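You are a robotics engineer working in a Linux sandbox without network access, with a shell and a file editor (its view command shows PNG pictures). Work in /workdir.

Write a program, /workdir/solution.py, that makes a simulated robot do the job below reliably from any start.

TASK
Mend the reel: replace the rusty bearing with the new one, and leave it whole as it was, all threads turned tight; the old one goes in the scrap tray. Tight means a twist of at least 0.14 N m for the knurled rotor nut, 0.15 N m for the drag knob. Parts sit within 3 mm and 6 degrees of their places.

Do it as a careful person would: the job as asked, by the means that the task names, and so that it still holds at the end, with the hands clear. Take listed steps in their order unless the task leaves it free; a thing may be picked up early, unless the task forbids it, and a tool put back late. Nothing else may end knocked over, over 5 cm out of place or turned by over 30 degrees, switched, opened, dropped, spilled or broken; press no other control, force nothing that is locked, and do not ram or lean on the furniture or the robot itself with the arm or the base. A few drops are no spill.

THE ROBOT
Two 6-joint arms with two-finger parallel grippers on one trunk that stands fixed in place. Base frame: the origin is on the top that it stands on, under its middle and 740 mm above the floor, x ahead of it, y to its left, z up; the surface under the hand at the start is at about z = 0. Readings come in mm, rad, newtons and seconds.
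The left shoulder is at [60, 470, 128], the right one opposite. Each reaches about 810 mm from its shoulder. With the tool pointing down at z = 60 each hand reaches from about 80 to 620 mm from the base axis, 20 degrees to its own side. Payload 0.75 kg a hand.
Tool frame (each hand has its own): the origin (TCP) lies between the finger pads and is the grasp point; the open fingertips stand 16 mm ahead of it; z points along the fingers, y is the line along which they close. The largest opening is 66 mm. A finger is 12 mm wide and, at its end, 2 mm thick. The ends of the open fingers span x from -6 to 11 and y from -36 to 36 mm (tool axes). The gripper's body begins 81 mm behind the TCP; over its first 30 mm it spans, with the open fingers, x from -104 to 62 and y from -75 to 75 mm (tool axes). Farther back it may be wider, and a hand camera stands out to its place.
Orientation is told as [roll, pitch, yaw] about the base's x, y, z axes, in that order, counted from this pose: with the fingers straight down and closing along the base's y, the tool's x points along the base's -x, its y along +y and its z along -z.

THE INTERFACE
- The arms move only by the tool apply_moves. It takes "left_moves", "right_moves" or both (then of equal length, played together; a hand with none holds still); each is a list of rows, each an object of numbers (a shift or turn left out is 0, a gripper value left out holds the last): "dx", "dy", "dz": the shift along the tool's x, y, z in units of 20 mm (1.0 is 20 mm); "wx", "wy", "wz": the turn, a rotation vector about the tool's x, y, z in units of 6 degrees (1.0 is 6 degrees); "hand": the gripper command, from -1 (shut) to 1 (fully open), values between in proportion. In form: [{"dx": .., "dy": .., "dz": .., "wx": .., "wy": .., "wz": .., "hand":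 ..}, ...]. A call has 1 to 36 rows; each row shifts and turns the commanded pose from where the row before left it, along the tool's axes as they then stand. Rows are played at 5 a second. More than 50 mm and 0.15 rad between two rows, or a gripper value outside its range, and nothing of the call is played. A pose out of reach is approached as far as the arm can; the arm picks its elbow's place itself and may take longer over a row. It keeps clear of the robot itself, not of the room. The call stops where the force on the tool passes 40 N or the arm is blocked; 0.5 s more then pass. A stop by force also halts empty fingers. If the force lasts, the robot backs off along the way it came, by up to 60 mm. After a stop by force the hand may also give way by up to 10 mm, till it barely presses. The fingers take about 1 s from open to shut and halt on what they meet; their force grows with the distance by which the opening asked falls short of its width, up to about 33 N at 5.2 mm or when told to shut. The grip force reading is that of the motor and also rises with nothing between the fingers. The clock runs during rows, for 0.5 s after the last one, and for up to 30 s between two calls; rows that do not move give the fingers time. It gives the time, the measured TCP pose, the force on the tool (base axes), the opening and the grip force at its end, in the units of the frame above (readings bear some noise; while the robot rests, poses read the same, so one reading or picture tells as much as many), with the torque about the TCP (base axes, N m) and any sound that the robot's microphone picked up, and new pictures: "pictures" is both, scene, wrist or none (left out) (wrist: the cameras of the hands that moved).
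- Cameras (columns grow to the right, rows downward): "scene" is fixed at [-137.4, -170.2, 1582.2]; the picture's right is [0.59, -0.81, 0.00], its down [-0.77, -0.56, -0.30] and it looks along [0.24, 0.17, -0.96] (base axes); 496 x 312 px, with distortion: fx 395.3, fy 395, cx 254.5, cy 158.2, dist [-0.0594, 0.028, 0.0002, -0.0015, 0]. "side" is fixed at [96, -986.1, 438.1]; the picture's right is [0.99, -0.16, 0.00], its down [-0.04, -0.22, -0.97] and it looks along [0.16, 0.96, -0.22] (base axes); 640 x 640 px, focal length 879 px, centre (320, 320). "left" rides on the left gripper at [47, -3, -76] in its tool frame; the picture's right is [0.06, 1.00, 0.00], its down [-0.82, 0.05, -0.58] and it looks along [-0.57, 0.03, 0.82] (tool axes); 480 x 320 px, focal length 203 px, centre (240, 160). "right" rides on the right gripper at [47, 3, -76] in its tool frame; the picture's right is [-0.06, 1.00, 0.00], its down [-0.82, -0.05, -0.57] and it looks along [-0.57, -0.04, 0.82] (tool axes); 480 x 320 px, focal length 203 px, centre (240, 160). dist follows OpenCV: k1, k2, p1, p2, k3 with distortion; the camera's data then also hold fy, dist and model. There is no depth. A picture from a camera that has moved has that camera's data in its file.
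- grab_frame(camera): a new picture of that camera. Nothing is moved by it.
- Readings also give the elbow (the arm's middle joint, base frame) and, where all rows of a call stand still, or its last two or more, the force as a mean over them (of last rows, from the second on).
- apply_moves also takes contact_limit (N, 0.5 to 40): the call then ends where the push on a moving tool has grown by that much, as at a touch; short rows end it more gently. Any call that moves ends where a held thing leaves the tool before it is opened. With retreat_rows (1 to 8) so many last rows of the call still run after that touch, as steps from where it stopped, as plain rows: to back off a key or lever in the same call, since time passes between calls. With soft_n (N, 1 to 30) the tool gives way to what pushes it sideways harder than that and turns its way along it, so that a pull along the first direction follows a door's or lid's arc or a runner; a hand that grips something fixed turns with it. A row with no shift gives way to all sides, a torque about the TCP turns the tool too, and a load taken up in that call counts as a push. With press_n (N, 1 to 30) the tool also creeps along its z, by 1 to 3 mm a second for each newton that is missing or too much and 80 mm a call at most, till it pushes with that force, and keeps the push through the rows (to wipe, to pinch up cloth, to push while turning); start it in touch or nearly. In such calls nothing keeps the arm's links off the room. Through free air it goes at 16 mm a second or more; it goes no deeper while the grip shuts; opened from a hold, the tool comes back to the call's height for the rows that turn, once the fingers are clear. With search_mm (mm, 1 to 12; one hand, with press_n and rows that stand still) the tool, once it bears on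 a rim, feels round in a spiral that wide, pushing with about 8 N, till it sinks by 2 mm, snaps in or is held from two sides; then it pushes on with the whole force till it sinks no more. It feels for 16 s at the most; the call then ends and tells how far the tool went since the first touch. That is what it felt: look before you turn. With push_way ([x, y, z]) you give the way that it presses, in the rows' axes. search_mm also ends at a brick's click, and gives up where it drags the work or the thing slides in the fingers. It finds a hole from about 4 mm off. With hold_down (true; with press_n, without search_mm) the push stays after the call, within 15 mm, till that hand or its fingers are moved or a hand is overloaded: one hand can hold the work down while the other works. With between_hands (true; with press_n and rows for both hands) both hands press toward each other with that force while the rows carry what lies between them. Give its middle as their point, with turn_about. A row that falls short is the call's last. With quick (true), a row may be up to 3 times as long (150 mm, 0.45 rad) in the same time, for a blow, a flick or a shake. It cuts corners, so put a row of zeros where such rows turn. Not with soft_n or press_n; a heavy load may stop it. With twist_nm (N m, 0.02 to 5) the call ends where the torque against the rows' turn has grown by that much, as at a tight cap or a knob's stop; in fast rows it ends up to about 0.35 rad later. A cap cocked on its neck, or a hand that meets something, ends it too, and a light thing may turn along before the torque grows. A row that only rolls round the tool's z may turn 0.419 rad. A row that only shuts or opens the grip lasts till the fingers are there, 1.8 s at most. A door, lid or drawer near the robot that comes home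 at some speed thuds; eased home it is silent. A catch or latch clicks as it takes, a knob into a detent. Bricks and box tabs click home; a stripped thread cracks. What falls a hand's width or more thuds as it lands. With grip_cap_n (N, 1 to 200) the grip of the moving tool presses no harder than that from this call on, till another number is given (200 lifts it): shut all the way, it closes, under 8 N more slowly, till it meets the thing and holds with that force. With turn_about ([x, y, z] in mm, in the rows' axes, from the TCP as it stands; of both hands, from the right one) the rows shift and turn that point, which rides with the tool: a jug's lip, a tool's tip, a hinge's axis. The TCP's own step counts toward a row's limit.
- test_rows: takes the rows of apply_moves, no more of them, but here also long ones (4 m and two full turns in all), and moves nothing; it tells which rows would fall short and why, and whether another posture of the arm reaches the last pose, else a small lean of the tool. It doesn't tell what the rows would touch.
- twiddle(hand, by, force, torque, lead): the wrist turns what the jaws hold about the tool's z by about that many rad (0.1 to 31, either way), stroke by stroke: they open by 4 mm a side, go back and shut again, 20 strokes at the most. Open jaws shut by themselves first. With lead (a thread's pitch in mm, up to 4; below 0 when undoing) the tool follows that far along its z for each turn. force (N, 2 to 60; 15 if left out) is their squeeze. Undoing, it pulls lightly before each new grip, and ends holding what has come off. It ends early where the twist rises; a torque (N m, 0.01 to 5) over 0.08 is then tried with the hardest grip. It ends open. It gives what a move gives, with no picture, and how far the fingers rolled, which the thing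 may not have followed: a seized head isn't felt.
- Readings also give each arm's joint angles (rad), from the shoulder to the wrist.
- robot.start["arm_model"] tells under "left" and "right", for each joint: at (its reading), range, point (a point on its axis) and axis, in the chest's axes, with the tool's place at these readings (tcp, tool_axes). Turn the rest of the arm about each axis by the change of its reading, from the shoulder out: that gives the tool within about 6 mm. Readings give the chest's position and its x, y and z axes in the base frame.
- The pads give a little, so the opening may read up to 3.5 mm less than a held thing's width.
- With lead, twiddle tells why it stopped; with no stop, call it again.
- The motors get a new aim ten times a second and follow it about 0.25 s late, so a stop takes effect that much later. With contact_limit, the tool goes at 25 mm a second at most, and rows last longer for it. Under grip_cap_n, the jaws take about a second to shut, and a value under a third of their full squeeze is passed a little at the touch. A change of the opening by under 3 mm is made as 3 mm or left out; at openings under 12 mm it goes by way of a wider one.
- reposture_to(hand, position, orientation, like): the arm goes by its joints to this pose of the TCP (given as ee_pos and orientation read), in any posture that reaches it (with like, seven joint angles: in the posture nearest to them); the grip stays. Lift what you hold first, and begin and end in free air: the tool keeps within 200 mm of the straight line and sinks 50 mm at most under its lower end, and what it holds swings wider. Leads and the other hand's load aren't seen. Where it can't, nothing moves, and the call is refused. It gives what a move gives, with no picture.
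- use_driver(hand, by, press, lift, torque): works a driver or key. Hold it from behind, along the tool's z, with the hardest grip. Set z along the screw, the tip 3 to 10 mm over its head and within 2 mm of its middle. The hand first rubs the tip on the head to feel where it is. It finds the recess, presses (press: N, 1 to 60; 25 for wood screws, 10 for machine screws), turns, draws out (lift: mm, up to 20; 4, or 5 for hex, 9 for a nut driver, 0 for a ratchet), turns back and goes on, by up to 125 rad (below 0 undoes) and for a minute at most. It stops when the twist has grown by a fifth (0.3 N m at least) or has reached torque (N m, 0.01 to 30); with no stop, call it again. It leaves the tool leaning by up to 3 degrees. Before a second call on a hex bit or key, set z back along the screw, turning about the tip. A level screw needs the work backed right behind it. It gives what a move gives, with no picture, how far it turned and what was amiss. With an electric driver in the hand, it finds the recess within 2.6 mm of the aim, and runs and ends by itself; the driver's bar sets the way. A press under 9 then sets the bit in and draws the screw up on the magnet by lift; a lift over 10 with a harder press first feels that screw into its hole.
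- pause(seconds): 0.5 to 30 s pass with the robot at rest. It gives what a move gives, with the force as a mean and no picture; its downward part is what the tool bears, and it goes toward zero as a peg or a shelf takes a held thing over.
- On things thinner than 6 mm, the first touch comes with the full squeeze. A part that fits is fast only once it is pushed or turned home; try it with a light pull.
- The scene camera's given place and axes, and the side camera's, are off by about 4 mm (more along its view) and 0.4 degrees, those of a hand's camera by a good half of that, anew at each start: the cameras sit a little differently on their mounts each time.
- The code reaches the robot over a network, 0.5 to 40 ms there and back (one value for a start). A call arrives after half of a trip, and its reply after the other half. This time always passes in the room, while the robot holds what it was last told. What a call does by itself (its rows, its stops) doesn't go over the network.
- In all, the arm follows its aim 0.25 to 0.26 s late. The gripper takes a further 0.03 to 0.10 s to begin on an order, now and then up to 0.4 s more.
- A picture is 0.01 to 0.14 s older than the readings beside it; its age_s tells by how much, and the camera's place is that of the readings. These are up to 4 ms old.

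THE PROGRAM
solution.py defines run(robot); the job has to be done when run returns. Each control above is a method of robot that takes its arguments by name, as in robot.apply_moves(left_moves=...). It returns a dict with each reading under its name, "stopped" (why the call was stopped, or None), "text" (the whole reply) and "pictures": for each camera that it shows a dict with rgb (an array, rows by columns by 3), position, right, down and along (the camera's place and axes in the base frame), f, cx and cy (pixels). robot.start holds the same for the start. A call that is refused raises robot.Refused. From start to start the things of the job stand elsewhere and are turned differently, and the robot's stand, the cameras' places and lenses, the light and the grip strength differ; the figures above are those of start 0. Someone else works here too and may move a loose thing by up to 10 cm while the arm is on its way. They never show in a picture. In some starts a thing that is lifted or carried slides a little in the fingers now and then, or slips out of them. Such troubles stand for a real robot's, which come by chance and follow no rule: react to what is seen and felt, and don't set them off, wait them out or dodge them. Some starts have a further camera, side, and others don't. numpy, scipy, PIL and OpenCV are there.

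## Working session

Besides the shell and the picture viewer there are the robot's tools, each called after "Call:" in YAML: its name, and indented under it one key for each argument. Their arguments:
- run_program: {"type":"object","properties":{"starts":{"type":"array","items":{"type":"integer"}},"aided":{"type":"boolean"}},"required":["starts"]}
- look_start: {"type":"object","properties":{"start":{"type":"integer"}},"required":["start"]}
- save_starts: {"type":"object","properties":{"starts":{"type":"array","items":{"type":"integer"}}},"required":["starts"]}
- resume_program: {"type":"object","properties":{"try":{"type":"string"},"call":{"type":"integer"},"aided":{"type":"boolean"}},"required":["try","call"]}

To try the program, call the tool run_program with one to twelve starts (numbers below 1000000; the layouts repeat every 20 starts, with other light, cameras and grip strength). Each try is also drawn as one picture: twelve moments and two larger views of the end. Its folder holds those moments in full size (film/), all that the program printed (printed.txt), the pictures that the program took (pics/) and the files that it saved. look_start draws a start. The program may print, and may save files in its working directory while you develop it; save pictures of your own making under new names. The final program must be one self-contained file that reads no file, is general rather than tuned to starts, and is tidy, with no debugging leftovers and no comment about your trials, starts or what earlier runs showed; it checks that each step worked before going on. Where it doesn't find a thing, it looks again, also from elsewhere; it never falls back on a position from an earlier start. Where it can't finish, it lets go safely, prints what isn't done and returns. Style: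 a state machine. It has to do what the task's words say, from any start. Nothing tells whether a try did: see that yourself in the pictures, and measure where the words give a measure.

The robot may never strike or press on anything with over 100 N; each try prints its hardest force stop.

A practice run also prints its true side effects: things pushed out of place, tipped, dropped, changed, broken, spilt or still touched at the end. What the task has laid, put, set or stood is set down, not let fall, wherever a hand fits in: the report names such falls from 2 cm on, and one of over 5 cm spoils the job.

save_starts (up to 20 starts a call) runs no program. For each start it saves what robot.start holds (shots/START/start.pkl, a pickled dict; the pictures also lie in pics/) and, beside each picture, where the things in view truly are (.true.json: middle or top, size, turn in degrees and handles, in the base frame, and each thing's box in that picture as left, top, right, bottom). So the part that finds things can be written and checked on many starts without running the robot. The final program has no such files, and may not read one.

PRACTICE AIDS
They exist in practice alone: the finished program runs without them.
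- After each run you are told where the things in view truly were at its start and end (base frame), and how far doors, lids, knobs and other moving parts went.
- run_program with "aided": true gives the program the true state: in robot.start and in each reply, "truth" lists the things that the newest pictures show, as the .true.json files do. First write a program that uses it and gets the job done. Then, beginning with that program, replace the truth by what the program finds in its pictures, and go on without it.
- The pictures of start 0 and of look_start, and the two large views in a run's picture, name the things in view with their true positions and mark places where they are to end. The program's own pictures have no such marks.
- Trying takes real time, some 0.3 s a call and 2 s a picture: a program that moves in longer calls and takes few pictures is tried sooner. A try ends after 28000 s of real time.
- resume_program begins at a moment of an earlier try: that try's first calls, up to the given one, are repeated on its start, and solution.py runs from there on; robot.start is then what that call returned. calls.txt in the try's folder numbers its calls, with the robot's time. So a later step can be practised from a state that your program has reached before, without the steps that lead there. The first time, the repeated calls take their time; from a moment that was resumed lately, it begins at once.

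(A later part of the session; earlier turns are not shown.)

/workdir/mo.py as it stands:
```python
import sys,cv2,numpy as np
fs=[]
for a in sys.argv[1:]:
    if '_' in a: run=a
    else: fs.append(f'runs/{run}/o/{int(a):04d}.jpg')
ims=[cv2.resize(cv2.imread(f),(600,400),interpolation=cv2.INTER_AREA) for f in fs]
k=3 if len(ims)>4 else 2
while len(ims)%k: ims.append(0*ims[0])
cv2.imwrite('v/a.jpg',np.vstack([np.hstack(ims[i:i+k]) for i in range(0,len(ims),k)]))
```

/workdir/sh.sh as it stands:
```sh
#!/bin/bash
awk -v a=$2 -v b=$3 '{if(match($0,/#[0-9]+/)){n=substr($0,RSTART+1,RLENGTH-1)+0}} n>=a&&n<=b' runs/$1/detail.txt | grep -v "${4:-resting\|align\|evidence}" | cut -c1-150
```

Call:
run_program:
  starts: [96,97,98,99,100,101,102,103,104,105,106,107]
  aided: true

```text
start 96: the program ran to its end; ended at 1097 s after 825 calls; force stops 0; side effects: none; picture: runs/041_start96/film.png
truly, at the start (base frame, mm): new bearing middle [196.0, 23.0, 8.0], turned 100.0 degrees; reel rotor middle [250.0, 34.0, 120.0], turned -90.0 degrees; loaded spool middle [250.0, 50.0, 149.0], turned -90.0 degrees; drag pack middle [250.0, 50.0, 178.0], turned -90.0 degrees; drag knob middle [250.0, 50.0, 198.0], turned -90.0 degrees; scrap tray inside top [333.0, -106.0, 4.0], turned 37.0 degrees; leaflet middle [508.0, 271.0, 133.0], turned -73.0 degrees
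truly, at the end (base frame, mm): new bearing middle [250.0, 50.0, 103.0], turned 135.0 degrees; reel rotor middle [250.0, 34.0, 120.0], turned -90.0 degrees; loaded spool middle [250.0, 51.0, 149.0], turned -90.0 degrees; drag pack middle [250.0, 50.0, 178.0], turned -105.0 degrees; drag knob middle [250.0, 50.0, 198.0], turned 67.0 degrees; rusty bearing middle [335.0, -105.0, 12.0], turned -54.0 degrees; scrap tray inside top [333.0, -105.0, 4.0], turned 37.0 degrees; leaflet middle [508.0, 271.0, 133.0], turned -73.0 degrees
The reel is mended; the rusty bearing is in the tray.
calls 825 t 1096.8

start 97: the program ran to its end; ended at 1110 s after 826 calls; force stops 0; side effects: none; picture: runs/041_start97/film.png
truly, at the start (base frame, mm): new bearing middle [314.0, -1.0, 8.0], turned -157.0 degrees; reel rotor middle [200.0, 84.0, 120.0], turned -90.0 degrees; loaded spool middle [200.0, 100.0, 149.0], turned -90.0 degrees; drag pack middle [200.0, 100.0, 178.0], turned -90.0 degrees; drag knob middle [200.0, 100.0, 198.0], turned -90.0 degrees; scrap tray inside top [214.0, -112.0, 4.0], turned 43.0 degrees; leaflet middle [341.0, 388.0, 133.0], turned -86.0 degrees; scrap tray middle [214.0, -112.0, 15.0], turned 43.0 degrees
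truly, at the end (base frame, mm): reel rotor middle [200.0, 84.0, 120.0], turned -89.0 degrees; loaded spool middle [201.0, 99.0, 149.0], turned -90.0 degrees; drag pack middle [200.0, 99.0, 178.0], turned -90.0 degrees; drag knob middle [200.0, 100.0, 198.0], turned 68.0 degrees; rusty bearing middle [207.0, -119.0, 12.0], turned -88.0 degrees; scrap tray inside top [214.0, -112.0, 4.0], turned 43.0 degrees; leaflet middle [341.0, 388.0, 133.0], turned -86.0 degrees
The reel is mended; the rusty bearing is in the tray.
calls 826 t 1109.6

start 98: the program ran to its end; ended at 1033 s after 788 calls; force stops 0; side effects: none; picture: runs/041_start98/film.png
truly, at the start (base frame, mm): new bearing middle [112.0, -101.0, 8.0], turned 161.0 degrees; reel rotor middle [200.0, 134.0, 120.0], turned -90.0 degrees; loaded spool middle [200.0, 150.0, 149.0], turned -90.0 degrees; drag pack middle [200.0, 150.0, 178.0], turned -90.0 degrees; drag knob middle [200.0, 150.0, 198.0], turned -90.0 degrees; scrap tray inside top [289.0, -225.0, 4.0], turned -81.0 degrees; scrap tray middle [289.0, -225.0, 15.0], turned -81.0 degrees
truly, at the end (base frame, mm): new bearing middle [200.0, 149.0, 103.0], turned 93.0 degrees; reel rotor middle [201.0, 134.0, 120.0], turned -88.0 degrees; loaded spool middle [199.0, 150.0, 149.0], turned -91.0 degrees; drag pack middle [200.0, 149.0, 178.0], turned -2.0 degrees; drag knob middle [200.0, 150.0, 198.0], turned 65.0 degrees; rusty bearing middle [291.0, -225.0, 12.0], turned -114.0 degrees; scrap tray inside top [289.0, -225.0, 4.0], turned -81.0 degrees; leaflet middle [367.0, 513.0, 133.0], turned -94.0 degrees; scrap tray middle [289.0, -225.0, 15.0], turned -81.0 degrees
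The reel is mended; the rusty bearing is in the tray.
calls 788 t 1033.0

start 99: the program ran to its end; ended at 1016 s after 774 calls; force stops 0; side effects: none; picture: runs/041_start99/film.png
truly, at the start (base frame, mm): new bearing middle [313.0, 233.0, 8.0], turned -160.0 degrees; reel rotor middle [250.0, 134.0, 120.0], turned -90.0 degrees; loaded spool middle [250.0, 150.0, 149.0], turned -90.0 degrees; drag pack middle [250.0, 150.0, 178.0], turned -90.0 degrees; drag knob middle [250.0, 150.0, 198.0], turned -90.0 degrees; scrap tray inside top [289.0, -118.0, 4.0], turned -163.0 degrees; leaflet middle [487.0, 546.0, 133.0], turned -108.0 degrees
truly, at the end (base frame, mm): new bearing middle [250.0, 150.0, 103.0], turned 105.0 degrees; reel rotor middle [250.0, 134.0, 120.0], turned -90.0 degrees; loaded spool middle [251.0, 150.0, 149.0], turned -90.0 degrees; drag pack middle [250.0, 149.0, 178.0], turned -88.0 degrees; drag knob middle [250.0, 150.0, 198.0], turned 62.0 degrees; rusty bearing middle [289.0, -117.0, 12.0], turned -72.0 degrees; scrap tray inside top [289.0, -118.0, 4.0], turned -163.0 degrees; leaflet middle [487.0, 546.0, 133.0], turned -108.0 degrees
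The reel is mended; the rusty bearing is in the tray.
calls 774 t 1016.2

start 100: the program ran to its end; ended at 1113 s after 858 calls; force stops 0; side effects: none; picture: runs/041_start100/film.png
truly, at the start (base frame, mm): new bearing middle [173.0, -117.0, 8.0], turned -44.0 degrees; reel rotor middle [300.0, 84.0, 120.0], turned -90.0 degrees; loaded spool middle [300.0, 100.0, 149.0], turned -90.0 degrees; drag pack middle [300.0, 100.0, 178.0], turned -90.0 degrees; drag knob middle [300.0, 100.0, 198.0], turned -90.0 degrees; scrap tray inside top [369.0, -74.0, 4.0], turned 19.0 degrees; scrap tray middle [369.0, -74.0, 15.0], turned 19.0 degrees
truly, at the end (base frame, mm): new bearing middle [300.0, 100.0, 103.0], turned -79.0 degrees; reel rotor middle [300.0, 84.0, 120.0], turned -90.0 degrees; loaded spool middle [300.0, 100.0, 149.0], turned -96.0 degrees; drag pack middle [300.0, 100.0, 178.0], turned -98.0 degrees; drag knob middle [300.0, 100.0, 198.0], turned 44.0 degrees; rusty bearing middle [370.0, -73.0, 12.0], turned -57.0 degrees; scrap tray inside top [369.0, -73.0, 4.0], turned 19.0 degrees; leaflet middle [543.0, 396.0, 133.0], turned -79.0 degrees
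The reel is mended; the rusty bearing is in the tray.
calls 858 t 1112.9

start 101: the program ran to its end; ended at 1052 s after 773 calls; force stops 0; side effects: none; picture: runs/041_start101/film.png
truly, at the start (base frame, mm): new bearing middle [157.0, -1.0, 8.0], turned 50.0 degrees; reel rotor middle [200.0, 84.0, 120.0], turned -90.0 degrees; loaded spool middle [200.0, 100.0, 149.0], turned -90.0 degrees; drag pack middle [200.0, 100.0, 178.0], turned -90.0 degrees; drag knob middle [200.0, 100.0, 198.0], turned -90.0 degrees; scrap tray inside top [270.0, -110.0, 4.0], turned -69.0 degrees; leaflet middle [369.0, 416.0, 133.0], turned -74.0 degrees
truly, at the end (base frame, mm): new bearing middle [200.0, 100.0, 103.0], turned 13.0 degrees; reel rotor middle [200.0, 84.0, 120.0], turned -89.0 degrees; loaded spool middle [200.0, 100.0, 149.0], turned -94.0 degrees; drag pack middle [200.0, 99.0, 178.0], turned -90.0 degrees; drag knob middle [200.0, 100.0, 198.0], turned 79.0 degrees; rusty bearing middle [273.0, -112.0, 12.0], turned -156.0 degrees; scrap tray inside top [270.0, -110.0, 4.0], turned -69.0 degrees; leaflet middle [369.0, 416.0, 133.0], turned -74.0 degrees
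The reel is mended; the rusty bearing is in the tray.
calls 773 t 1052.1

start 102: the program ran to its end; ended at 365 s after 291 calls; force stops 0; side effects: none; picture: runs/041_start102/film.png
truly, at the start (base frame, mm): new bearing middle [269.0, -193.0, 8.0], turned -108.0 degrees; reel rotor middle [250.0, 134.0, 120.0], turned -90.0 degrees; loaded spool middle [250.0, 150.0, 149.0], turned -90.0 degrees; drag pack middle [250.0, 150.0, 178.0], turned -90.0 degrees; drag knob middle [250.0, 150.0, 198.0], turned -90.0 degrees; scrap tray inside top [139.0, 27.0, 4.0], turned -152.0 degrees; leaflet middle [468.0, 448.0, 133.0], turned -77.0 degrees; scrap tray middle [139.0, 27.0, 15.0], turned -152.0 degrees
truly, at the end (base frame, mm): new bearing middle [269.0, -193.0, 8.0], turned -108.0 degrees; reel rotor middle [250.0, 134.0, 120.0], turned -90.0 degrees; loaded spool middle [250.0, 149.0, 149.0], turned -90.0 degrees; drag pack middle [250.0, 149.0, 178.0], turned -90.0 degrees; drag knob middle [142.0, 176.0, 14.0], turned -107.0 degrees; scrap tray inside top [139.0, 27.0, 4.0], turned -152.0 degrees; leaflet middle [468.0, 448.0, 133.0], turned -77.0 degrees
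Not done: the rusty bearing is not in the tray; the new bearing is not
calls 291 t 365.2

start 103: the program ran to its end; ended at 3046 s after 3243 calls; force stops 0; side effects: none; picture: runs/041_start103/film.png
truly, at the start (base frame, mm): new bearing middle [92.0, -132.0, 8.0], turned -61.0 degrees; reel rotor middle [200.0, 84.0, 120.0], turned -90.0 degrees; loaded spool middle [200.0, 100.0, 149.0], turned -90.0 degrees; drag pack middle [200.0, 100.0, 178.0], turned -90.0 degrees; drag knob middle [200.0, 100.0, 198.0], turned -90.0 degrees; scrap tray inside top [222.0, -184.0, 4.0], turned -90.0 degrees; leaflet middle [464.0, 304.0, 133.0], turned -85.0 degrees; scrap tray middle [222.0, -184.0, 15.0], turned -90.0 degrees
truly, at the end (base frame, mm): new bearing middle [200.0, 100.0, 103.0], turned -103.0 degrees; reel rotor middle [201.0, 84.0, 120.0], turned -89.0 degrees; loaded spool middle [237.0, 278.0, 23.0], turned -75.0 degrees; drag pack middle [79.0, 120.0, 6.0], turned 112.0 degrees; knurled rotor nut middle [200.0, 100.0, 137.0], turned 81.0 degrees; drag knob middle [152.0, 206.0, 14.0], turned 73.0 degrees; rusty bearing middle [223.0, -184.0, 12.0], turned -99.0 degrees; scrap tray inside top [222.0, -184.0, 4.0], turned -90.0 degrees; leaflet middle [464.0, 304.0, 133.0], turned -85.0 degrees; scrap tray middle [222.0, -184.0, 15.0], turned -90.0 degrees
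Not done: the spool is not at its place; the drag pack is not at its p
calls 3243 t 3045.7

start 104: the program ran to its end; ended at 1062 s after 810 calls; force stops 0; side effects: none; picture: runs/041_start104/film.png
truly, at the start (base frame, mm): new bearing middle [193.0, 7.0, 8.0], turned 31.0 degrees; reel rotor middle [150.0, 84.0, 120.0], turned -90.0 degrees; loaded spool middle [150.0, 100.0, 149.0], turned -90.0 degrees; drag pack middle [150.0, 100.0, 178.0], turned -90.0 degrees; drag knob middle [150.0, 100.0, 198.0], turned -90.0 degrees; scrap tray inside top [120.0, -144.0, 4.0], turned -112.0 degrees; leaflet middle [313.0, 376.0, 133.0], turned -93.0 degrees
truly, at the end (base frame, mm): new bearing middle [150.0, 100.0, 103.0], turned 127.0 degrees; reel rotor middle [149.0, 84.0, 120.0], turned -92.0 degrees; loaded spool middle [149.0, 100.0, 149.0], turned -90.0 degrees; drag pack middle [151.0, 100.0, 178.0], turned -90.0 degrees; drag knob middle [150.0, 100.0, 198.0], turned 79.0 degrees; rusty bearing middle [122.0, -139.0, 12.0], turned -27.0 degrees; scrap tray inside top [120.0, -144.0, 4.0], turned -112.0 degrees; leaflet middle [313.0, 376.0, 133.0], turned -93.0 degrees
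The reel is mended; the rusty bearing is in the tray.
calls 810 t 1062.0

start 105: the program ran to its end; ended at 1022 s after 776 calls; force stops 0; side effects: none; picture: runs/041_start105/film.png
truly, at the start (base frame, mm): new bearing middle [123.0, -35.0, 8.0], turned 79.0 degrees; reel rotor middle [250.0, 84.0, 120.0], turned -90.0 degrees; loaded spool middle [250.0, 100.0, 149.0], turned -90.0 degrees; drag pack middle [250.0, 100.0, 178.0], turned -90.0 degrees; drag knob middle [250.0, 100.0, 198.0], turned -90.0 degrees; scrap tray inside top [293.0, -236.0, 4.0], turned 4.0 degrees; leaflet middle [415.0, 388.0, 133.0], turned -111.0 degrees; scrap tray middle [293.0, -236.0, 15.0], turned 4.0 degrees
truly, at the end (base frame, mm): new bearing middle [250.0, 100.0, 103.0], turned 72.0 degrees; reel rotor middle [250.0, 84.0, 120.0], turned -90.0 degrees; loaded spool middle [250.0, 99.0, 149.0], turned -91.0 degrees; drag pack middle [250.0, 99.0, 178.0], turned -90.0 degrees; drag knob middle [250.0, 100.0, 198.0], turned 61.0 degrees; rusty bearing middle [292.0, -237.0, 12.0], turned -115.0 degrees; scrap tray inside top [293.0, -236.0, 4.0], turned 4.0 degrees; leaflet middle [415.0, 388.0, 133.0], turned -111.0 degrees; scrap tray middle [293.0, -236.0, 15.0], turned 4.0 degrees
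The reel is mended; the rusty bearing is in the tray.
calls 776 t 1022.0

start 106: the program ran to its end; ended at 1070 s after 785 calls; force stops 0; side effects: none; picture: runs/041_start106/film.png
truly, at the start (base frame, mm): new bearing middle [271.0, 23.0, 8.0], turned -140.0 degrees; reel rotor middle [250.0, 134.0, 120.0], turned -90.0 degrees; loaded spool middle [250.0, 150.0, 149.0], turned -90.0 degrees; drag pack middle [250.0, 150.0, 178.0], turned -90.0 degrees; drag knob middle [250.0, 150.0, 198.0], turned -90.0 degrees; scrap tray inside top [221.0, -127.0, 4.0], turned 7.0 degrees; leaflet middle [509.0, 440.0, 133.0], turned -99.0 degrees
truly, at the end (base frame, mm): new bearing middle [250.0, 150.0, 103.0], turned -141.0 degrees; reel rotor middle [250.0, 134.0, 120.0], turned -89.0 degrees; loaded spool middle [250.0, 150.0, 149.0], turned -90.0 degrees; drag pack middle [250.0, 150.0, 178.0], turned -165.0 degrees; drag knob middle [250.0, 150.0, 198.0], turned 53.0 degrees; rusty bearing middle [223.0, -126.0, 12.0], turned -81.0 degrees; scrap tray inside top [221.0, -127.0, 4.0], turned 7.0 degrees; leaflet middle [509.0, 440.0, 133.0], turned -99.0 degrees
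The reel is mended; the rusty bearing is in the tray.
calls 785 t 1070.3

start 107: the program ran to its end; ended at 998 s after 761 calls; force stops 0; side effects: none; picture: runs/041_start107/film.png
truly, at the start (base frame, mm): new bearing middle [212.0, -61.0, 8.0], turned 147.0 degrees; reel rotor middle [200.0, 34.0, 120.0], turned -90.0 degrees; loaded spool middle [200.0, 50.0, 149.0], turned -90.0 degrees; drag pack middle [200.0, 50.0, 178.0], turned -90.0 degrees; drag knob middle [200.0, 50.0, 198.0], turned -90.0 degrees; scrap tray inside top [162.0, -180.0, 4.0], turned -29.0 degrees; scrap tray middle [162.0, -180.0, 15.0], turned -29.0 degrees; leaflet middle [508.0, 264.0, 133.0], turned -95.0 degrees
truly, at the end (base frame, mm): new bearing middle [200.0, 50.0, 103.0], turned 167.0 degrees; reel rotor middle [200.0, 34.0, 120.0], turned -90.0 degrees; loaded spool middle [200.0, 49.0, 149.0], turned -90.0 degrees; drag pack middle [200.0, 49.0, 178.0], turned -118.0 degrees; drag knob middle [200.0, 50.0, 198.0], turned 79.0 degrees; rusty bearing middle [162.0, -181.0, 12.0], turned -58.0 degrees; scrap tray inside top [162.0, -180.0, 4.0], turned -29.0 degrees; leaflet middle [508.0, 264.0, 133.0], turned -95.0 degrees
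The reel is mended; the rusty bearing is in the tray.
calls 761 t 998.4
```

```bash
cd /workdir && python sm.py 041 | cut -c1-420; echo; ./sh.sh 041_start102 90 175 | cut -c1-200 | head -60
```

```text
== 041_start100 421:miss(bear) 422:search 422:inspec 425:pick_u(bear) 438:put_do 452:pick_u(bear) 465:slide_ 515:pick_u(roto) 855:withdr
== 041_start101 431:miss(roto) 432:search 432:inspec 435:pick_u(roto) 452:slide_ 502:pick_u(nut) 517:slide_ 613:pick_u(spoo) 770:withdr
== 041_start102 
   !#102 the fingers do not get round the drag pack  104:reach_(pack) 
   !#112 the fingers do not get round the drag pack  114:reach_(pack) ! 124:reach_(pack) ! 136:reach_(pack) ! 147:reach_(pack) ! 157:reach_(pack) ! 170:reach_(pack) ! 181:reach_(pack) ! 193:reach_(pack) ! 203:reach_(pack) ! 213:reach_(pack) ! 223:reach_(pack) ! 234:reach_(pack) ! 244:reach_(pack) ! 254:reach_(pack) ! 265:reach_(pack) ! 276:reach_(pack) ! 288:withdr
== 041_start103 
   !#150 the left arm was stopped in row 15 (left hand): the held thing left the tool 153:miss(spoo) 154:search+ 157:inspec 160:reach_(nut) 205:lift_o 222:put_do 235:reach_(roto) 247:lift_o 
   !#348 the right arm was stopped in row 5 (right hand): the held thing left the tool 351:miss(bear) 352:search 352:inspec 355:pick_u(bear) 369:scrap 385:pick_u(bear) 402:put_do 416:pick_u(bear) 
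   !#835 the spool does not go onto the shaft  848:put_do 
   !#853 the spool finds no clear ground  855:put_do 
   !#857 the spool has swung in the fingers  859:put_do 874:pick_u(spoo) 890:slide_ 
   !#1016 the spool does not go onto the shaft  1029:put_do 1043:pick_u(spoo) 1058:slide_ ! 1199:put_do 1213:pick_u(spoo) 1229:slide_ ! 1374:put_do 1388:pick_u(spoo) 1403:slide_ ! 1504:put_do 1518:pick_u(spoo) 1534:slide_ ! 1679:put_do 1693:pick_u(spoo) 1709:slide_ ! 1845:put_do 1859:pick_u(spoo) 1875:slide_ ! 2021:put_do 2035:pick_u(spoo) 2050:slide_ ! 2190:put_do 2204:pick_u(spoo) 2220:slide_ ! 2363:put_do 2376:pic
== 041_start104 807:withdr
== 041_start105 773:withdr
== 041_start106 445:miss(roto) 446:search 446:inspec 449:pick_u(roto) 469:slide_ 515:pick_u(nut) 531:slide_ 620:pick_u(spoo) 782:withdr
== 041_start107 758:withdr
== 041_start96 348:miss(bear) 349:search+ 352:inspec 355:pick_u(bear) 371:scrap 386:pick_u(bear) 400:put_do 413:pick_u(bear) 822:withdr
== 041_start97 
   !#150 the left arm was stopped in row 1 (left hand): the held thing left the tool 
   !#151 the left arm was stopped in row 1 (left hand): the held thing left the tool 154:miss(spoo) 158:reach_(spoo) 169:lift_o 182:put_do 196:reach_(nut) 243:lift_o 379:miss(bear) 380:search+ 383:inspec 386:pick_u(bear) 399:scrap 415:pick_u(bear) 434:slide_ 479:pick_u(roto) 823:withdr
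== 041_start98 651:miss(pack) 652:search 652:inspec 655:pick_u(pack) 672:slide_ 696:pick_u(knob) 719:slide_ 785:withdr
== 041_start99 771:withdr

  #92 sight drag knob sup 0.80 n 56 [-2.9  6.4  0.6] [ 0. -0. -0.] at [130.1 177.8   0.6] tilt 0
#92 t=173 reach_round drag pack
  #97 sight drag pack sup 0.87 n 73 [ 1.   0.1 -1. ] [-0.5  0.8 -0. ] at [245.1 148.7 171. ] tilt 1
  #102 creep True | st [  1.3   0.6 198.4] [0.3 0.3] F [-0.2  1.3 20.7] Tz 0.02 w 47.6 0.2
  #102 TROUBLE the fingers do not get round the drag pack | st [  1.3   0.6 198.4] [0.3 0.3] F [-0.2  1.3 20.7] Tz 0.02 w 47.6 0.2
#102 t=187 recover drag pack
#104 t=190 reach_round drag pack
  #107 sight drag pack sup 0.87 n 74 [ 0.7 -0.1 -0.7] [-0.5  0.6  0. ] at [244.7 148.5 171.3] tilt 1
  #112 creep True | st [  1.9   0.3 198.3] [0.4 0.5] F [ 0.1  2.  20.4] Tz -0.04 w 47.6 0.2
  #112 TROUBLE the fingers do not get round the drag pack | st [  1.9   0.3 198.3] [0.4 0.5] F [ 0.1  2.  20.4] Tz -0.04 w 47.6 0.2
#112 t=196 recover drag pack
#114 t=199 reach_round drag pack
  #117 sight drag pack sup 0.89 n 76 [ 0.8  0.  -0.5] [-0.5  0.8  0. ] at [244.9 148.6 171.5] tilt 1
  #122 creep True | st [  1.1   0.2 198.3] [0.6 0.3] F [ 0.5  1.4 20.3] Tz -0.02 w 47.6 0.1
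  #122 TROUBLE the fingers do not get round the drag pack | st [  1.1   0.2 198.3] [0.6 0.3] F [ 0.5  1.4 20.3] Tz -0.02 w 47.6 0.1
#122 t=206 recover drag pack
#124 t=208 reach_round drag pack
  #127 sight drag pack sup 0.85 n 72 [ 0.3 -0.2 -0.8] [-0.7  0.8  0. ] at [244.4 148.4 171.2] tilt 1
  #134 creep True | st [  0.8  -0.3 198.4] [0.6 0.4] F [-1.   1.2 19.8] Tz 0.06 w 47.6 0.2
  #134 TROUBLE the fingers do not get round the drag pack | st [  0.8  -0.3 198.4] [0.6 0.4] F [-1.   1.2 19.8] Tz 0.06 w 47.6 0.2
#134 t=217 recover drag pack
#136 t=219 reach_round drag pack
  #139 sight drag pack sup 0.78 n 67 [ 0.5 -0.1 -0.4] [-0.6  0.8  0. ] at [244.6 148.5 171.6] tilt 1
  #145 creep True | st [  0.8   0.  198.5] [0.5 0.1] F [-2.7  1.7 20.5] Tz 0.01 w 47.6 0.1
  #145 TROUBLE the fingers do not get round the drag pack | st [  0.8   0.  198.5] [0.5 0.1] F [-2.7  1.7 20.5] Tz 0.01 w 47.6 0.1
#145 t=227 recover drag pack
#147 t=230 reach_round drag pack
  #150 sight drag pack sup 0.84 n 72 [ 0.3 -0.2 -0.7] [-0.4  0.6  0. ] at [244.4 148.4 171.3] tilt 1
  #155 creep True | st [  1.4   0.2 198.3] [0.4 0.3] F [-0.3  0.8 19.7] Tz -0.03 w 47.6 0.3
  #155 TROUBLE the fingers do not get round the drag pack | st [  1.4   0.2 198.3] [0.4 0.3] F [-0.3  0.8 19.7] Tz -0.03 w 47.6 0.3
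#155 t=236 recover drag pack
#157 t=239 reach_round drag pack
  #160 sight drag pack sup 0.87 n 73 [ 0.2 -0.3 -1.5] [-0.5  0.6  0. ] at [244.3 148.3 170.5] tilt 1
  #168 creep True | st [  1.1   0.1 198.4] [0.3 0.4] F [-0.8  1.4 19.1] Tz 0.07 w 47.6 0.7
  #168 TROUBLE the fingers do not get round the drag pack | st [  1.1   0.1 198.4] [0.3 0.4] F [-0.8  1.4 19.1] Tz 0.07 w 47.6 0.7
#168 t=248 recover drag pack
#170 t=251 reach_round drag pack
  #173 sight drag pack sup 0.88 n 75 [ 0.4 -0.3 -0.7] [-0.5  0.8  0. ] at [244.5 148.2 171.3] tilt 1
```

```bash
cd /workdir && grep -n "^#" runs/041_start103/detail.txt | sed -n 30,62p | tr '\n' ';'; echo; awk '/screw_on rotor nut/{c++} c>=1' runs/041_start103/detail.txt | head -60 | cut -c1-170
```

```text
161:#290 t=444 lift_off rusty bearing;165:#307 t=456 deliver rusty bearing;166:#307 t=456 put_down rusty bearing;172:#321 t=475 pick_up rusty bearing;184:#348 t=517 recover rusty bearing;185:#351 t=521 miss rusty bearing;194:#352 t=522 search rusty bearing;195:#352 t=522 inspect rusty bearing;198:#355 t=530 pick_up rusty bearing;205:#369 t=548 deliver rusty bearing;206:#369 t=548 scrap rusty bearing;211:#385 t=566 pick_up new bearing;217:#402 t=585 deliver new bearing;218:#402 t=585 put_down new bearing;224:#416 t=601 pick_up new bearing;231:#431 t=628 deliver new bearing;232:#431 t=628 slide_on new bearing;236:#474 t=663 let_go new bearing;239:#478 t=669 pick_up rotor;245:#494 t=688 deliver rotor;246:#494 t=688 slide_on rotor;250:#539 t=725 let_go rotor;253:#542 t=729 pick_up rotor nut;259:#556 t=746 deliver rotor nut;260:#556 t=746 slide_on rotor nut;264:#592 t=776 screw_on rotor nut;274:#624 t=854 tighten rotor nut;304:#655 t=877 let_go rotor nut;307:#659 t=882 pick_up spool;314:#679 t=906 deliver spool;315:#679 t=906 put_down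 spool;322:#693 t=926 pick_up spool;331:#708 t=944 deliver spool;
#592 t=776 screw_on rotor nut
  #594 turn False 5.389 | st [  0.    0.6 164. ] [-219.7    0.1] F [-2.   5.4  2.6] Tz 0.02 w 26.2 33.0
  #599 turn False 4.557 | st [  0.6   0.2 162.5] [-219.9   -0.2] F [ 0.9  0.6 11. ] Tz 0.07 w 26.5 12.5
  #603 turn False 3.727 | st [  1.   -0.  162.1] [-219.3   -0.4] F [ 1.  -4.2 -0.9] Tz 0.04 w 26.5 12.2
  #607 turn False 2.896 | st [  0.9  -0.2 161.5] [-219.4   -0.7] F [ 1.1 -1.5  0.2] Tz 0.03 w 26.4 16.1
  #611 turn False 2.066 | st [  1.   -0.3 160.7] [-219.2   -1. ] F [ 2.8 -3.2 -0.4] Tz 0.05 w 26.5 13.1
  #615 turn False 1.234 | st [  1.   -0.2 159.5] [-219.3   -1.1] F [ 1.  -2.2 -4.9] Tz 0.05 w 26.4 16.0
  #619 turn False 0.402 | st [  0.5  -0.1 159.1] [-219.5   -1.2] F [ 2.4 -2.4 -0.2] Tz 0.04 w 26.5 12.9
  #623 STOP stopped in row 15 (left hand): the torque grew by the amount asked; the commanded pose is  
  #623 turn True 0.048 | st [ -0.6   1.2 158.8] [-47.7   0.9] F [-0.4  1.5  0.5] Tz -0.24 w 26.5 16.0
#624 t=854 tighten rotor nut
  #627 turn False 0.048 | st [ -0.8   1.  158.6] [-0.1  0.5] F [ 2.3 -7.6  0.3] Tz 0.19 w 27.0 25.9
  #628 turn False 0.047 | st [ -0.8   1.  158.6] [-0.4  0.6] F [ 1.8 -6.2 -0.4] Tz 0.24 w 27.0 25.3
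  #629 turn False 0.044 | st [ -0.8   1.  158.6] [-1.6  0.6] F [ 2.1 -4.9 -1.1] Tz 0.24 w 27.0 25.9
  #630 turn False 0.041 | st [ -0.8   1.  158.7] [-2.6  0.7] F [ 0.4 -4.8 -0.6] Tz 0.22 w 27.0 26.2
  #631 turn False 0.038 | st [ -0.8   1.  158.7] [-3.7  0.7] F [ 1.4 -3.7  0.8] Tz 0.25 w 27.0 25.6
  #632 turn False 0.035 | st [ -0.9   1.  158.8] [-4.8  0.7] F [ 0.6 -4.7 -1. ] Tz 0.21 w 27.0 25.2
  #633 turn False 0.032 | st [ -0.9   1.1 158.9] [-5.9  0.8] F [-0.2 -4.2 -1. ] Tz 0.22 w 27.0 26.4
  #634 turn False 0.029 | st [ -0.9   1.1 159. ] [-7.1  0.8] F [ 0.5 -4.1  0.6] Tz 0.22 w 27.0 26.4
  #635 turn False 0.027 | st [ -1.    1.1 159. ] [-7.8  0.9] F [ 0.8 -4.4  0.1] Tz 0.2 w 27.0 25.9
  #636 turn False 0.024 | st [ -1.    1.1 159.1] [-8.9  0.8] F [-0.1 -4.3 -0.5] Tz 0.18 w 27.0 25.8
  #637 turn False 0.021 | st [ -1.    1.1 159.1] [-9.9  0.9] F [ 0.3 -4.5  0. ] Tz 0.16 w 27.0 25.9
  #638 turn False 0.017 | st [ -1.    1.2 159.2] [-11.2   0.9] F [ 0.6 -3.6 -0.3] Tz 0.11 w 27.0 26.1
  #639 turn False 0.013 | st [ -1.1   1.3 159.2] [-12.5   1. ] F [ 0.4 -2.2 -1. ] Tz 0.03 w 26.9 25.1
  #640 turn False 0.01 | st [ -1.2   1.2 159.2] [-13.4   1. ] F [-0.5 -2.2 -0.5] Tz 0.06 w 26.7 24.8
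  #641 turn False 0.006 | st [ -1.4   1.4 159.2] [-14.8   0.8] F [-0.2 -2.3 -0.6] Tz 0.06 w 26.5 24.8
  #642 turn False 0.004 | st [ -1.5   1.4 159.2] [-15.4   0.9] F [ 1.2 -3.6  0.7] Tz 0.09 w 26.5 24.2
  #643 turn False 0.002 | st [ -1.5   1.4 159.2] [-16.2   1. ] F [ 1.4 -4.7  0.7] Tz 0.16 w 26.5 24.0
  #644 turn False -0.0 | st [ -1.3   1.4 159.3] [-17.    1.2] F [ 1.1 -4.8  0.1] Tz 0.14 w 26.4 24.3
  #645 turn False -0.0 | st [ -1.3   1.4 159.3] [-18.1   1.2] F [-0.2 -3.4 -1. ] Tz 0.08 w 26.4 23.6
  #646 turn False -0.0 | st [ -1.3   1.4 159.4] [-19.2   1.1] F [ 0.  -2.8 -1.1] Tz 0.17 w 26.4 23.9
  #647 turn False -0.0 | st [ -1.3   1.4 159.4] [-20.1   1.2] F [-0.6 -2.9 -0.1] Tz 0.21 w 26.4 22.9
  #648 turn False -0.0 | st [ -1.3   1.4 159.5] [-21.    1.2] F [ 1.3 -2.9 -0.6] Tz 0.13 w 26.4 23.4
  #649 turn False -0.0 | st [ -1.3   1.4 159.6] [-22.1   1.3] F [-0.5 -1.8 -0.2] Tz 0.14 w 26.4 23.6
  #650 turn False -0.0 | st [ -1.3   1.5 159.6] [-23.    1.3] F [-0.2 -2.6 -0.9] Tz 0.18 w 26.4 23.2
  #651 turn False -0.0 | st [ -1.4   1.5 159.7] [-23.8   1.2] F [ 0.6 -4.7 -0.3] Tz 0.21 w 26.4 23.4
  #652 turn False -0.0 | st [ -1.4   1.5 159.7] [-24.7   1.3] F [ 0.5 -4.4  0.1] Tz 0.25 w 26.4 23.8
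  #653 turn False -0.0 | st [ -1.4   1.5 159.7] [-25.4   1.3] F [-0.3 -4.7  0.1] Tz 0.28 w 26.4 23.5
  #654 turn False -0.0 | st [ -1.5   1.6 159.7] [-27.    1.3] F [-0.1 -1.8 -0.1] Tz 0.27 w 26.4 23.5
  #655 turn False -0.0 | st [ -1.5   1.6 159.7] [-27.8   1.4] F [ 0.  -3.8 -0.1] Tz 0.31 w 26.4 23.9
#655 t=877 let_go rotor nut
  #659 align reel sup 0.86 n 138 [ 0.1  0.1 -0. ] [-0. -0.  0.]
  #659 sight rotor nut sup 0.77 n 61 [-0.1  0.7  3.1] [-0.3 -0.4 -0. ] at [191.8 104.2 122.1] tilt 1
#659 t=882 pick_up spool
  grasp left [208.5 219.   32.7] [ -7.9 -40. ] gap 8.6
  #662 align reel sup 0.92 n 68 [-0.4  1.1 -0.8] [ 0.1  0.1 -0.1]
  #662 sight spool sup 0.75 n 89 [-3.3  0.4 -5.6] [ 2.2 -5.6 -1.4] at [163.2 225.3  22.1] tilt 88
  #664 sight spool sup 0.76 n 93 [ 0.4 -0.3  0.4] [-0.5 -0.6  0.2] at [163.6 225.   22.6] tilt 87
  #676 creep False | st [ 13.4 114.9  30.8] [ -8.9 -40.1] F [ 1.2 -0.6  2.4] Tz -0.04 w 66.0 0.1
  #679 check_hold spool sup 0.89 n 78 [ 2.7 -0.6  1.6] [0.  2.8 0.4] held [26.  -0.2 30.5] 49.4
#679 t=906 deliver spool
#679 t=906 put_down spool
  spot [116.9 250.8   0. ]
  #681 align reel sup 0.68 n 54 [-2.  -0.6  0.4] [-0.2  0.1 -0.2]
  #681 check_hold spool sup 0.93 n 81 [ 0.1 -0.  -0. ] [-0.3 -0.2 -0.2] held [25.9 -0.2 30.6] 49.1
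  #689 creep True foot [-73.9 144.6   3.4] | st [-74.  145.3  43.5] [-15.4  40.6] F [-4.7  2.3 16.9] Tz 0.2 w 55.4 33.0
  #693 align reel sup 0.74 n 90 [-1.5 -1.3  1.4] [-0.2 -0.1 -0.3]
  #693 sight spool sup 0.71 n 95 [-2.2  4.5  0.9] [-0.1  0.3  0. ] at [115.8 252.6   0.9] tilt 0
#693 t=926 pick_up spool
  grasp left [116.9 251.9  44.9] [-37.6   0. ] gap 17.7
```

```bash
cd /workdir && for s in 102 103; do echo == $s; grep -E "scan|align|sight|check_hold|creep" runs/041_start$s/detail.txt | head -19 | cut -c1-190; done; ls runs/041_start102/o | head -14 | tr '\n' ' '; grep -A14 "slide_on spool" runs/041_start103/detail.txt | head -22 | cut -c1-170
```

```text
== 102
  scan {'reel': (array([244.1, 148.6]), 0), 'tray': (array([147.6,  37.8]), -62), 'new bearing': (array([ 265.7, -193.2]), 96), 'leaflet': (array([467.8, 444.5]), 12)}
  #10 align reel sup 0.87 n 166 [ 20.2  21.  -12.7] [ 3.4 -1.3 -0.7]
  #12 align reel sup 0.77 n 147 [ 4.   5.4 -0.8] [ 0.7 -0.4  0.1]
  #15 align reel sup 0.76 n 80 [-0.8  0.1  0. ] [-0.1  0.2 -0.1]
  #17 align reel sup 0.70 n 135 [ 8.1  0.6 -2.3] [-0.1 -0.2  0.2]
  #19 align reel sup 0.89 n 135 [-2.4 -0.6  0.3] [-0.1 -0.4 -0.2]
  #21 align reel sup 0.81 n 180 [ 1.2 -0.6 -0.2] [-0.2  0.2  0. ]
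  #24 align reel sup 0.77 n 169 [ 1.  -0.3  0. ] [-0.1  0.3  0. ]
  #24 sight drag knob sup 0.75 n 52 [ 2.1  0.3 -1.4] [-0.1  0.7  0. ] at [246.2 148.9 182.6] tilt 1
  #33 creep False | st [  0.3  -0.6 201.9] [0.7 0.1] F [ 0.8 -0.3  2.4] Tz -0.03 w 55.1 0.1
  #76 creep False foot [ -0.5  -0.6 200. ] | st [ -1.6   0.1 218.9] [89.5  0. ] F [-0.9  1.5 -3.1] Tz 0.0 w 37.7 29.2
  #78 creep False foot [  1.1   0.3 210.7] | st [  0.    1.  229.6] [89.5  0. ] F [-0.8  1.  -2.4] Tz 0.0 w 37.7 29.8
  #80 align reel sup 0.79 n 119 [ 0.3 -0.4 -0.4] [-0.1  0.4 -0. ]
  #80 check_hold drag knob sup 0.84 n 49 [ 4.4 -1.2 -0.8] [0.4 1.2 0. ] held [-3.7 -2.3 19.7] 1.4
  #83 check_hold drag knob sup 0.88 n 51 [-0.5 -0.3 -0.4] [-0.6  0.8  0. ] held [-4.3 -2.3 20.2] 0.4
  #88 creep True foot [-111.    22.9    6.7] | st [-106.1   23.2   26.9] [-149.1    0.4] F [-3.   7.  24.8] Tz 0.24 w 37.7 29.6
  #92 sight drag knob sup 0.80 n 56 [-2.9  6.4  0.6] [ 0. -0. -0.] at [130.1 177.8   0.6] tilt 0
  #97 align reel sup 0.84 n 183 [ 0.5 -0.2 -0.2] [-0.1  0.3 -0. ]
  #97 sight drag pack sup 0.87 n 73 [ 1.   0.1 -1. ] [-0.5  0.8 -0. ] at [245.1 148.7 171. ] tilt 1
== 103
  scan {'reel': (array([191.9, 103.4]), 0), 'tray': (array([ 215.8, -180.6]), 92), 'new bearing': (array([  86. , -130.2]), -109), 'leaflet': (array([458.2, 302.9]), 6)}
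  #10 align reel sup 0.92 n 168 [ 14.1 -18.    2.8] [-1.6 -1.5  0.3]
  #12 align reel sup 0.86 n 155 [-1.   0.4  0.4] [0.2 0.2 0. ]
  #15 align reel sup 0.92 n 99 [-0.2 -0.6  0.6] [-0.1 -0.   0. ]
  #17 align reel sup 0.77 n 148 [-0.3  0.6  0.5] [-0.  -0.1 -0.1]
  #19 align reel sup 0.93 n 131 [-0.3  0.2 -0.2] [-0.  0. -0.]
  #21 align reel sup 0.87 n 201 [-0.3 -0.1 -0.1] [-0.  0. -0.]
  #24 align reel sup 0.86 n 197 [-0.1 -0.1  0.1] [-0. -0.  0.]
  #24 sight drag knob sup 0.78 n 54 [ 0.1 -0.1 -2.5] [-0.1  0.2 -0. ] at [192.  103.3 181.5] tilt 0
  #34 creep False | st [ -0.1  -0.2 202.9] [ 0.3 -0.1] F [ 1.3 -4.7  2. ] Tz -0.01 w 55.1 0.0
  #73 creep False foot [ -0.9   0.1 199. ] | st [ -1.7  -0.3 216.8] [80.6 -0.6] F [ 0.6 -0.4 -3.3] Tz 0.01 w 38.6 32.5
  #75 creep False foot [ -1.3   0.1 209.3] | st [ -2.   -0.3 227.2] [80.6 -0.7] F [-1.   4.6 -2.7] Tz -0.04 w 38.6 32.4
  #77 align reel sup 0.87 n 127 [ 0.2 -0.  -0.3] [-0.  -0.  -0.1]
  #77 check_hold drag knob sup 0.70 n 39 [-0.8  0.7 -0.6] [-0.2  2.7  0. ] held [ 0.1 -0.  18.4] 2.1
  #79 check_hold drag knob sup 0.86 n 48 [ 0.3  0.3 -0.5] [ 0.3 -0.3  0. ] held [-0.3 -0.  18.9] 1.6
  #87 creep True foot [  4.4 114.9  -1.4] | st [  3.7 114.4  17.5] [45.2  1.6] F [-3.5  4.  23.7] Tz 0.0 w 38.6 32.2
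  #91 sight drag knob sup 0.80 n 56 [0.5 0.2 0.2] [ 0.1 -0.2 -0. ] at [196.8 218.6   0.2] tilt 0
  #95 align reel sup 0.86 n 203 [-0.1  0.3 -0.1] [ 0.   0.  -0.1]
  #95 sight drag pack sup 0.87 n 72 [-0.2  0.2 -1.2] [-0.5  0.4  0. ] at [191.7 103.6 170.8] tilt 1
0006.jpg 0010.jpg 0012.jpg 0015.jpg 0017.jpg 0019.jpg 0021.jpg 0024.jpg 0080.jpg 0083.jpg 0092.jpg 0097.jpg 0107.jpg 0117.jpg #708 t=944 slide_on spool
  #710 align reel sup 0.80 n 60 [-0.2 -0.   0.1] [-0.  0.  0.]
  #710 check_hold spool sup 0.77 n 51 [-0.1  0.  -0. ] [-0.   0.2  0. ] held [ 0.9 -0.1 44.4] 0.3
  #729 creep True foot [  0.9  -0.5 158.7] | st [  1.2  -0.  203.1] [0.2 0.7] F [ 0.4  1.6 15. ] Tz -0.03 w 57.0 33.6
  #730 align reel sup 0.79 n 85 [-0.1 -0.1  0. ] [-0.  0. -0.]
  #730 check_hold spool sup 0.78 n 52 [-0.5  0.2  0.3] [ 0.4  0.7 -0. ] held [ 1.4  0.1 44.1] 1.0
  #739 creep True foot [  0.9  -0.4 158.6] | st [  1.5  -0.1 202.7] [-0.1  1.1] F [-2.7  0.9 16.5] Tz -0.06 w 57.0 32.2
  #740 align reel sup 0.82 n 90 [-0.3  0.2  0.1] [ 0.   0.  -0.1]
  #740 check_hold spool sup 0.79 n 54 [-0.4  0.1  0.1] [ 0.2  0.6 -0. ] held [ 1.8  0.2 44. ] 1.6
  #747 creep True foot [ -0.5  -0.2 158.7] | st [ -0.   -0.2 202.7] [-0.1  1.8] F [-0.3  0.4 17.1] Tz 0.0 w 57.0 32.9
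  #748 align reel sup 0.76 n 82 [0.1 0.1 0.1] [ 0. -0. -0.]
  #748 check_hold spool sup 0.81 n 55 [-0.3  0.   0.1] [-0.   0.6 -0. ] held [ 2.1  0.2 43.9] 2.2
  #755 creep True foot [  1.3   0.7 158.5] | st [  1.6   0.7 202.4] [0.2 2.4] F [-1.3  1.5 18.9] Tz 0.02 w 57.0 33.0
  #756 align reel sup 0.81 n 85 [ 0.1  0.  -0.1] [-0. -0. -0.]
  #756 check_hold spool sup 0.84 n 57 [-0.5 -0.   0.1] [-0.   0.8 -0. ] held [ 2.6  0.2 43.8] 2.9
--
#890 t=1102 slide_on spool
  #892 align reel sup 0.80 n 61 [ 0.2 -0.2  0.2] [-0. -0. -0.]
  #892 check_hold spool sup 0.80 n 52 [-0.1 -0.  -0.1] [-0.   0.1  0. ] held [ 2.2 -0.1 43.2] 0.4
  #910 creep True foot [  0.5  -0.9 158.2] | st [  2.2  -0.2 201.4] [-0.3  0.6] F [ 1.5 -1.3 17.3] Tz 0.0 w 57.1 33.0
  #911 align reel sup 0.79 n 85 [-0.2  0.1 -0. ] [ 0.   0.  -0.1]
  #911 check_hold spool sup 0.77 n 50 [-0.3  0.3  0.5] [ 0.5  0.5 -0. ] held [ 2.5  0.2 42.8] 0.9
```

```bash
cd /workdir && python mo.py 041_start102 10 12 17 80 041_start103 662 681 693 710 730
```

```text
(no output)
```

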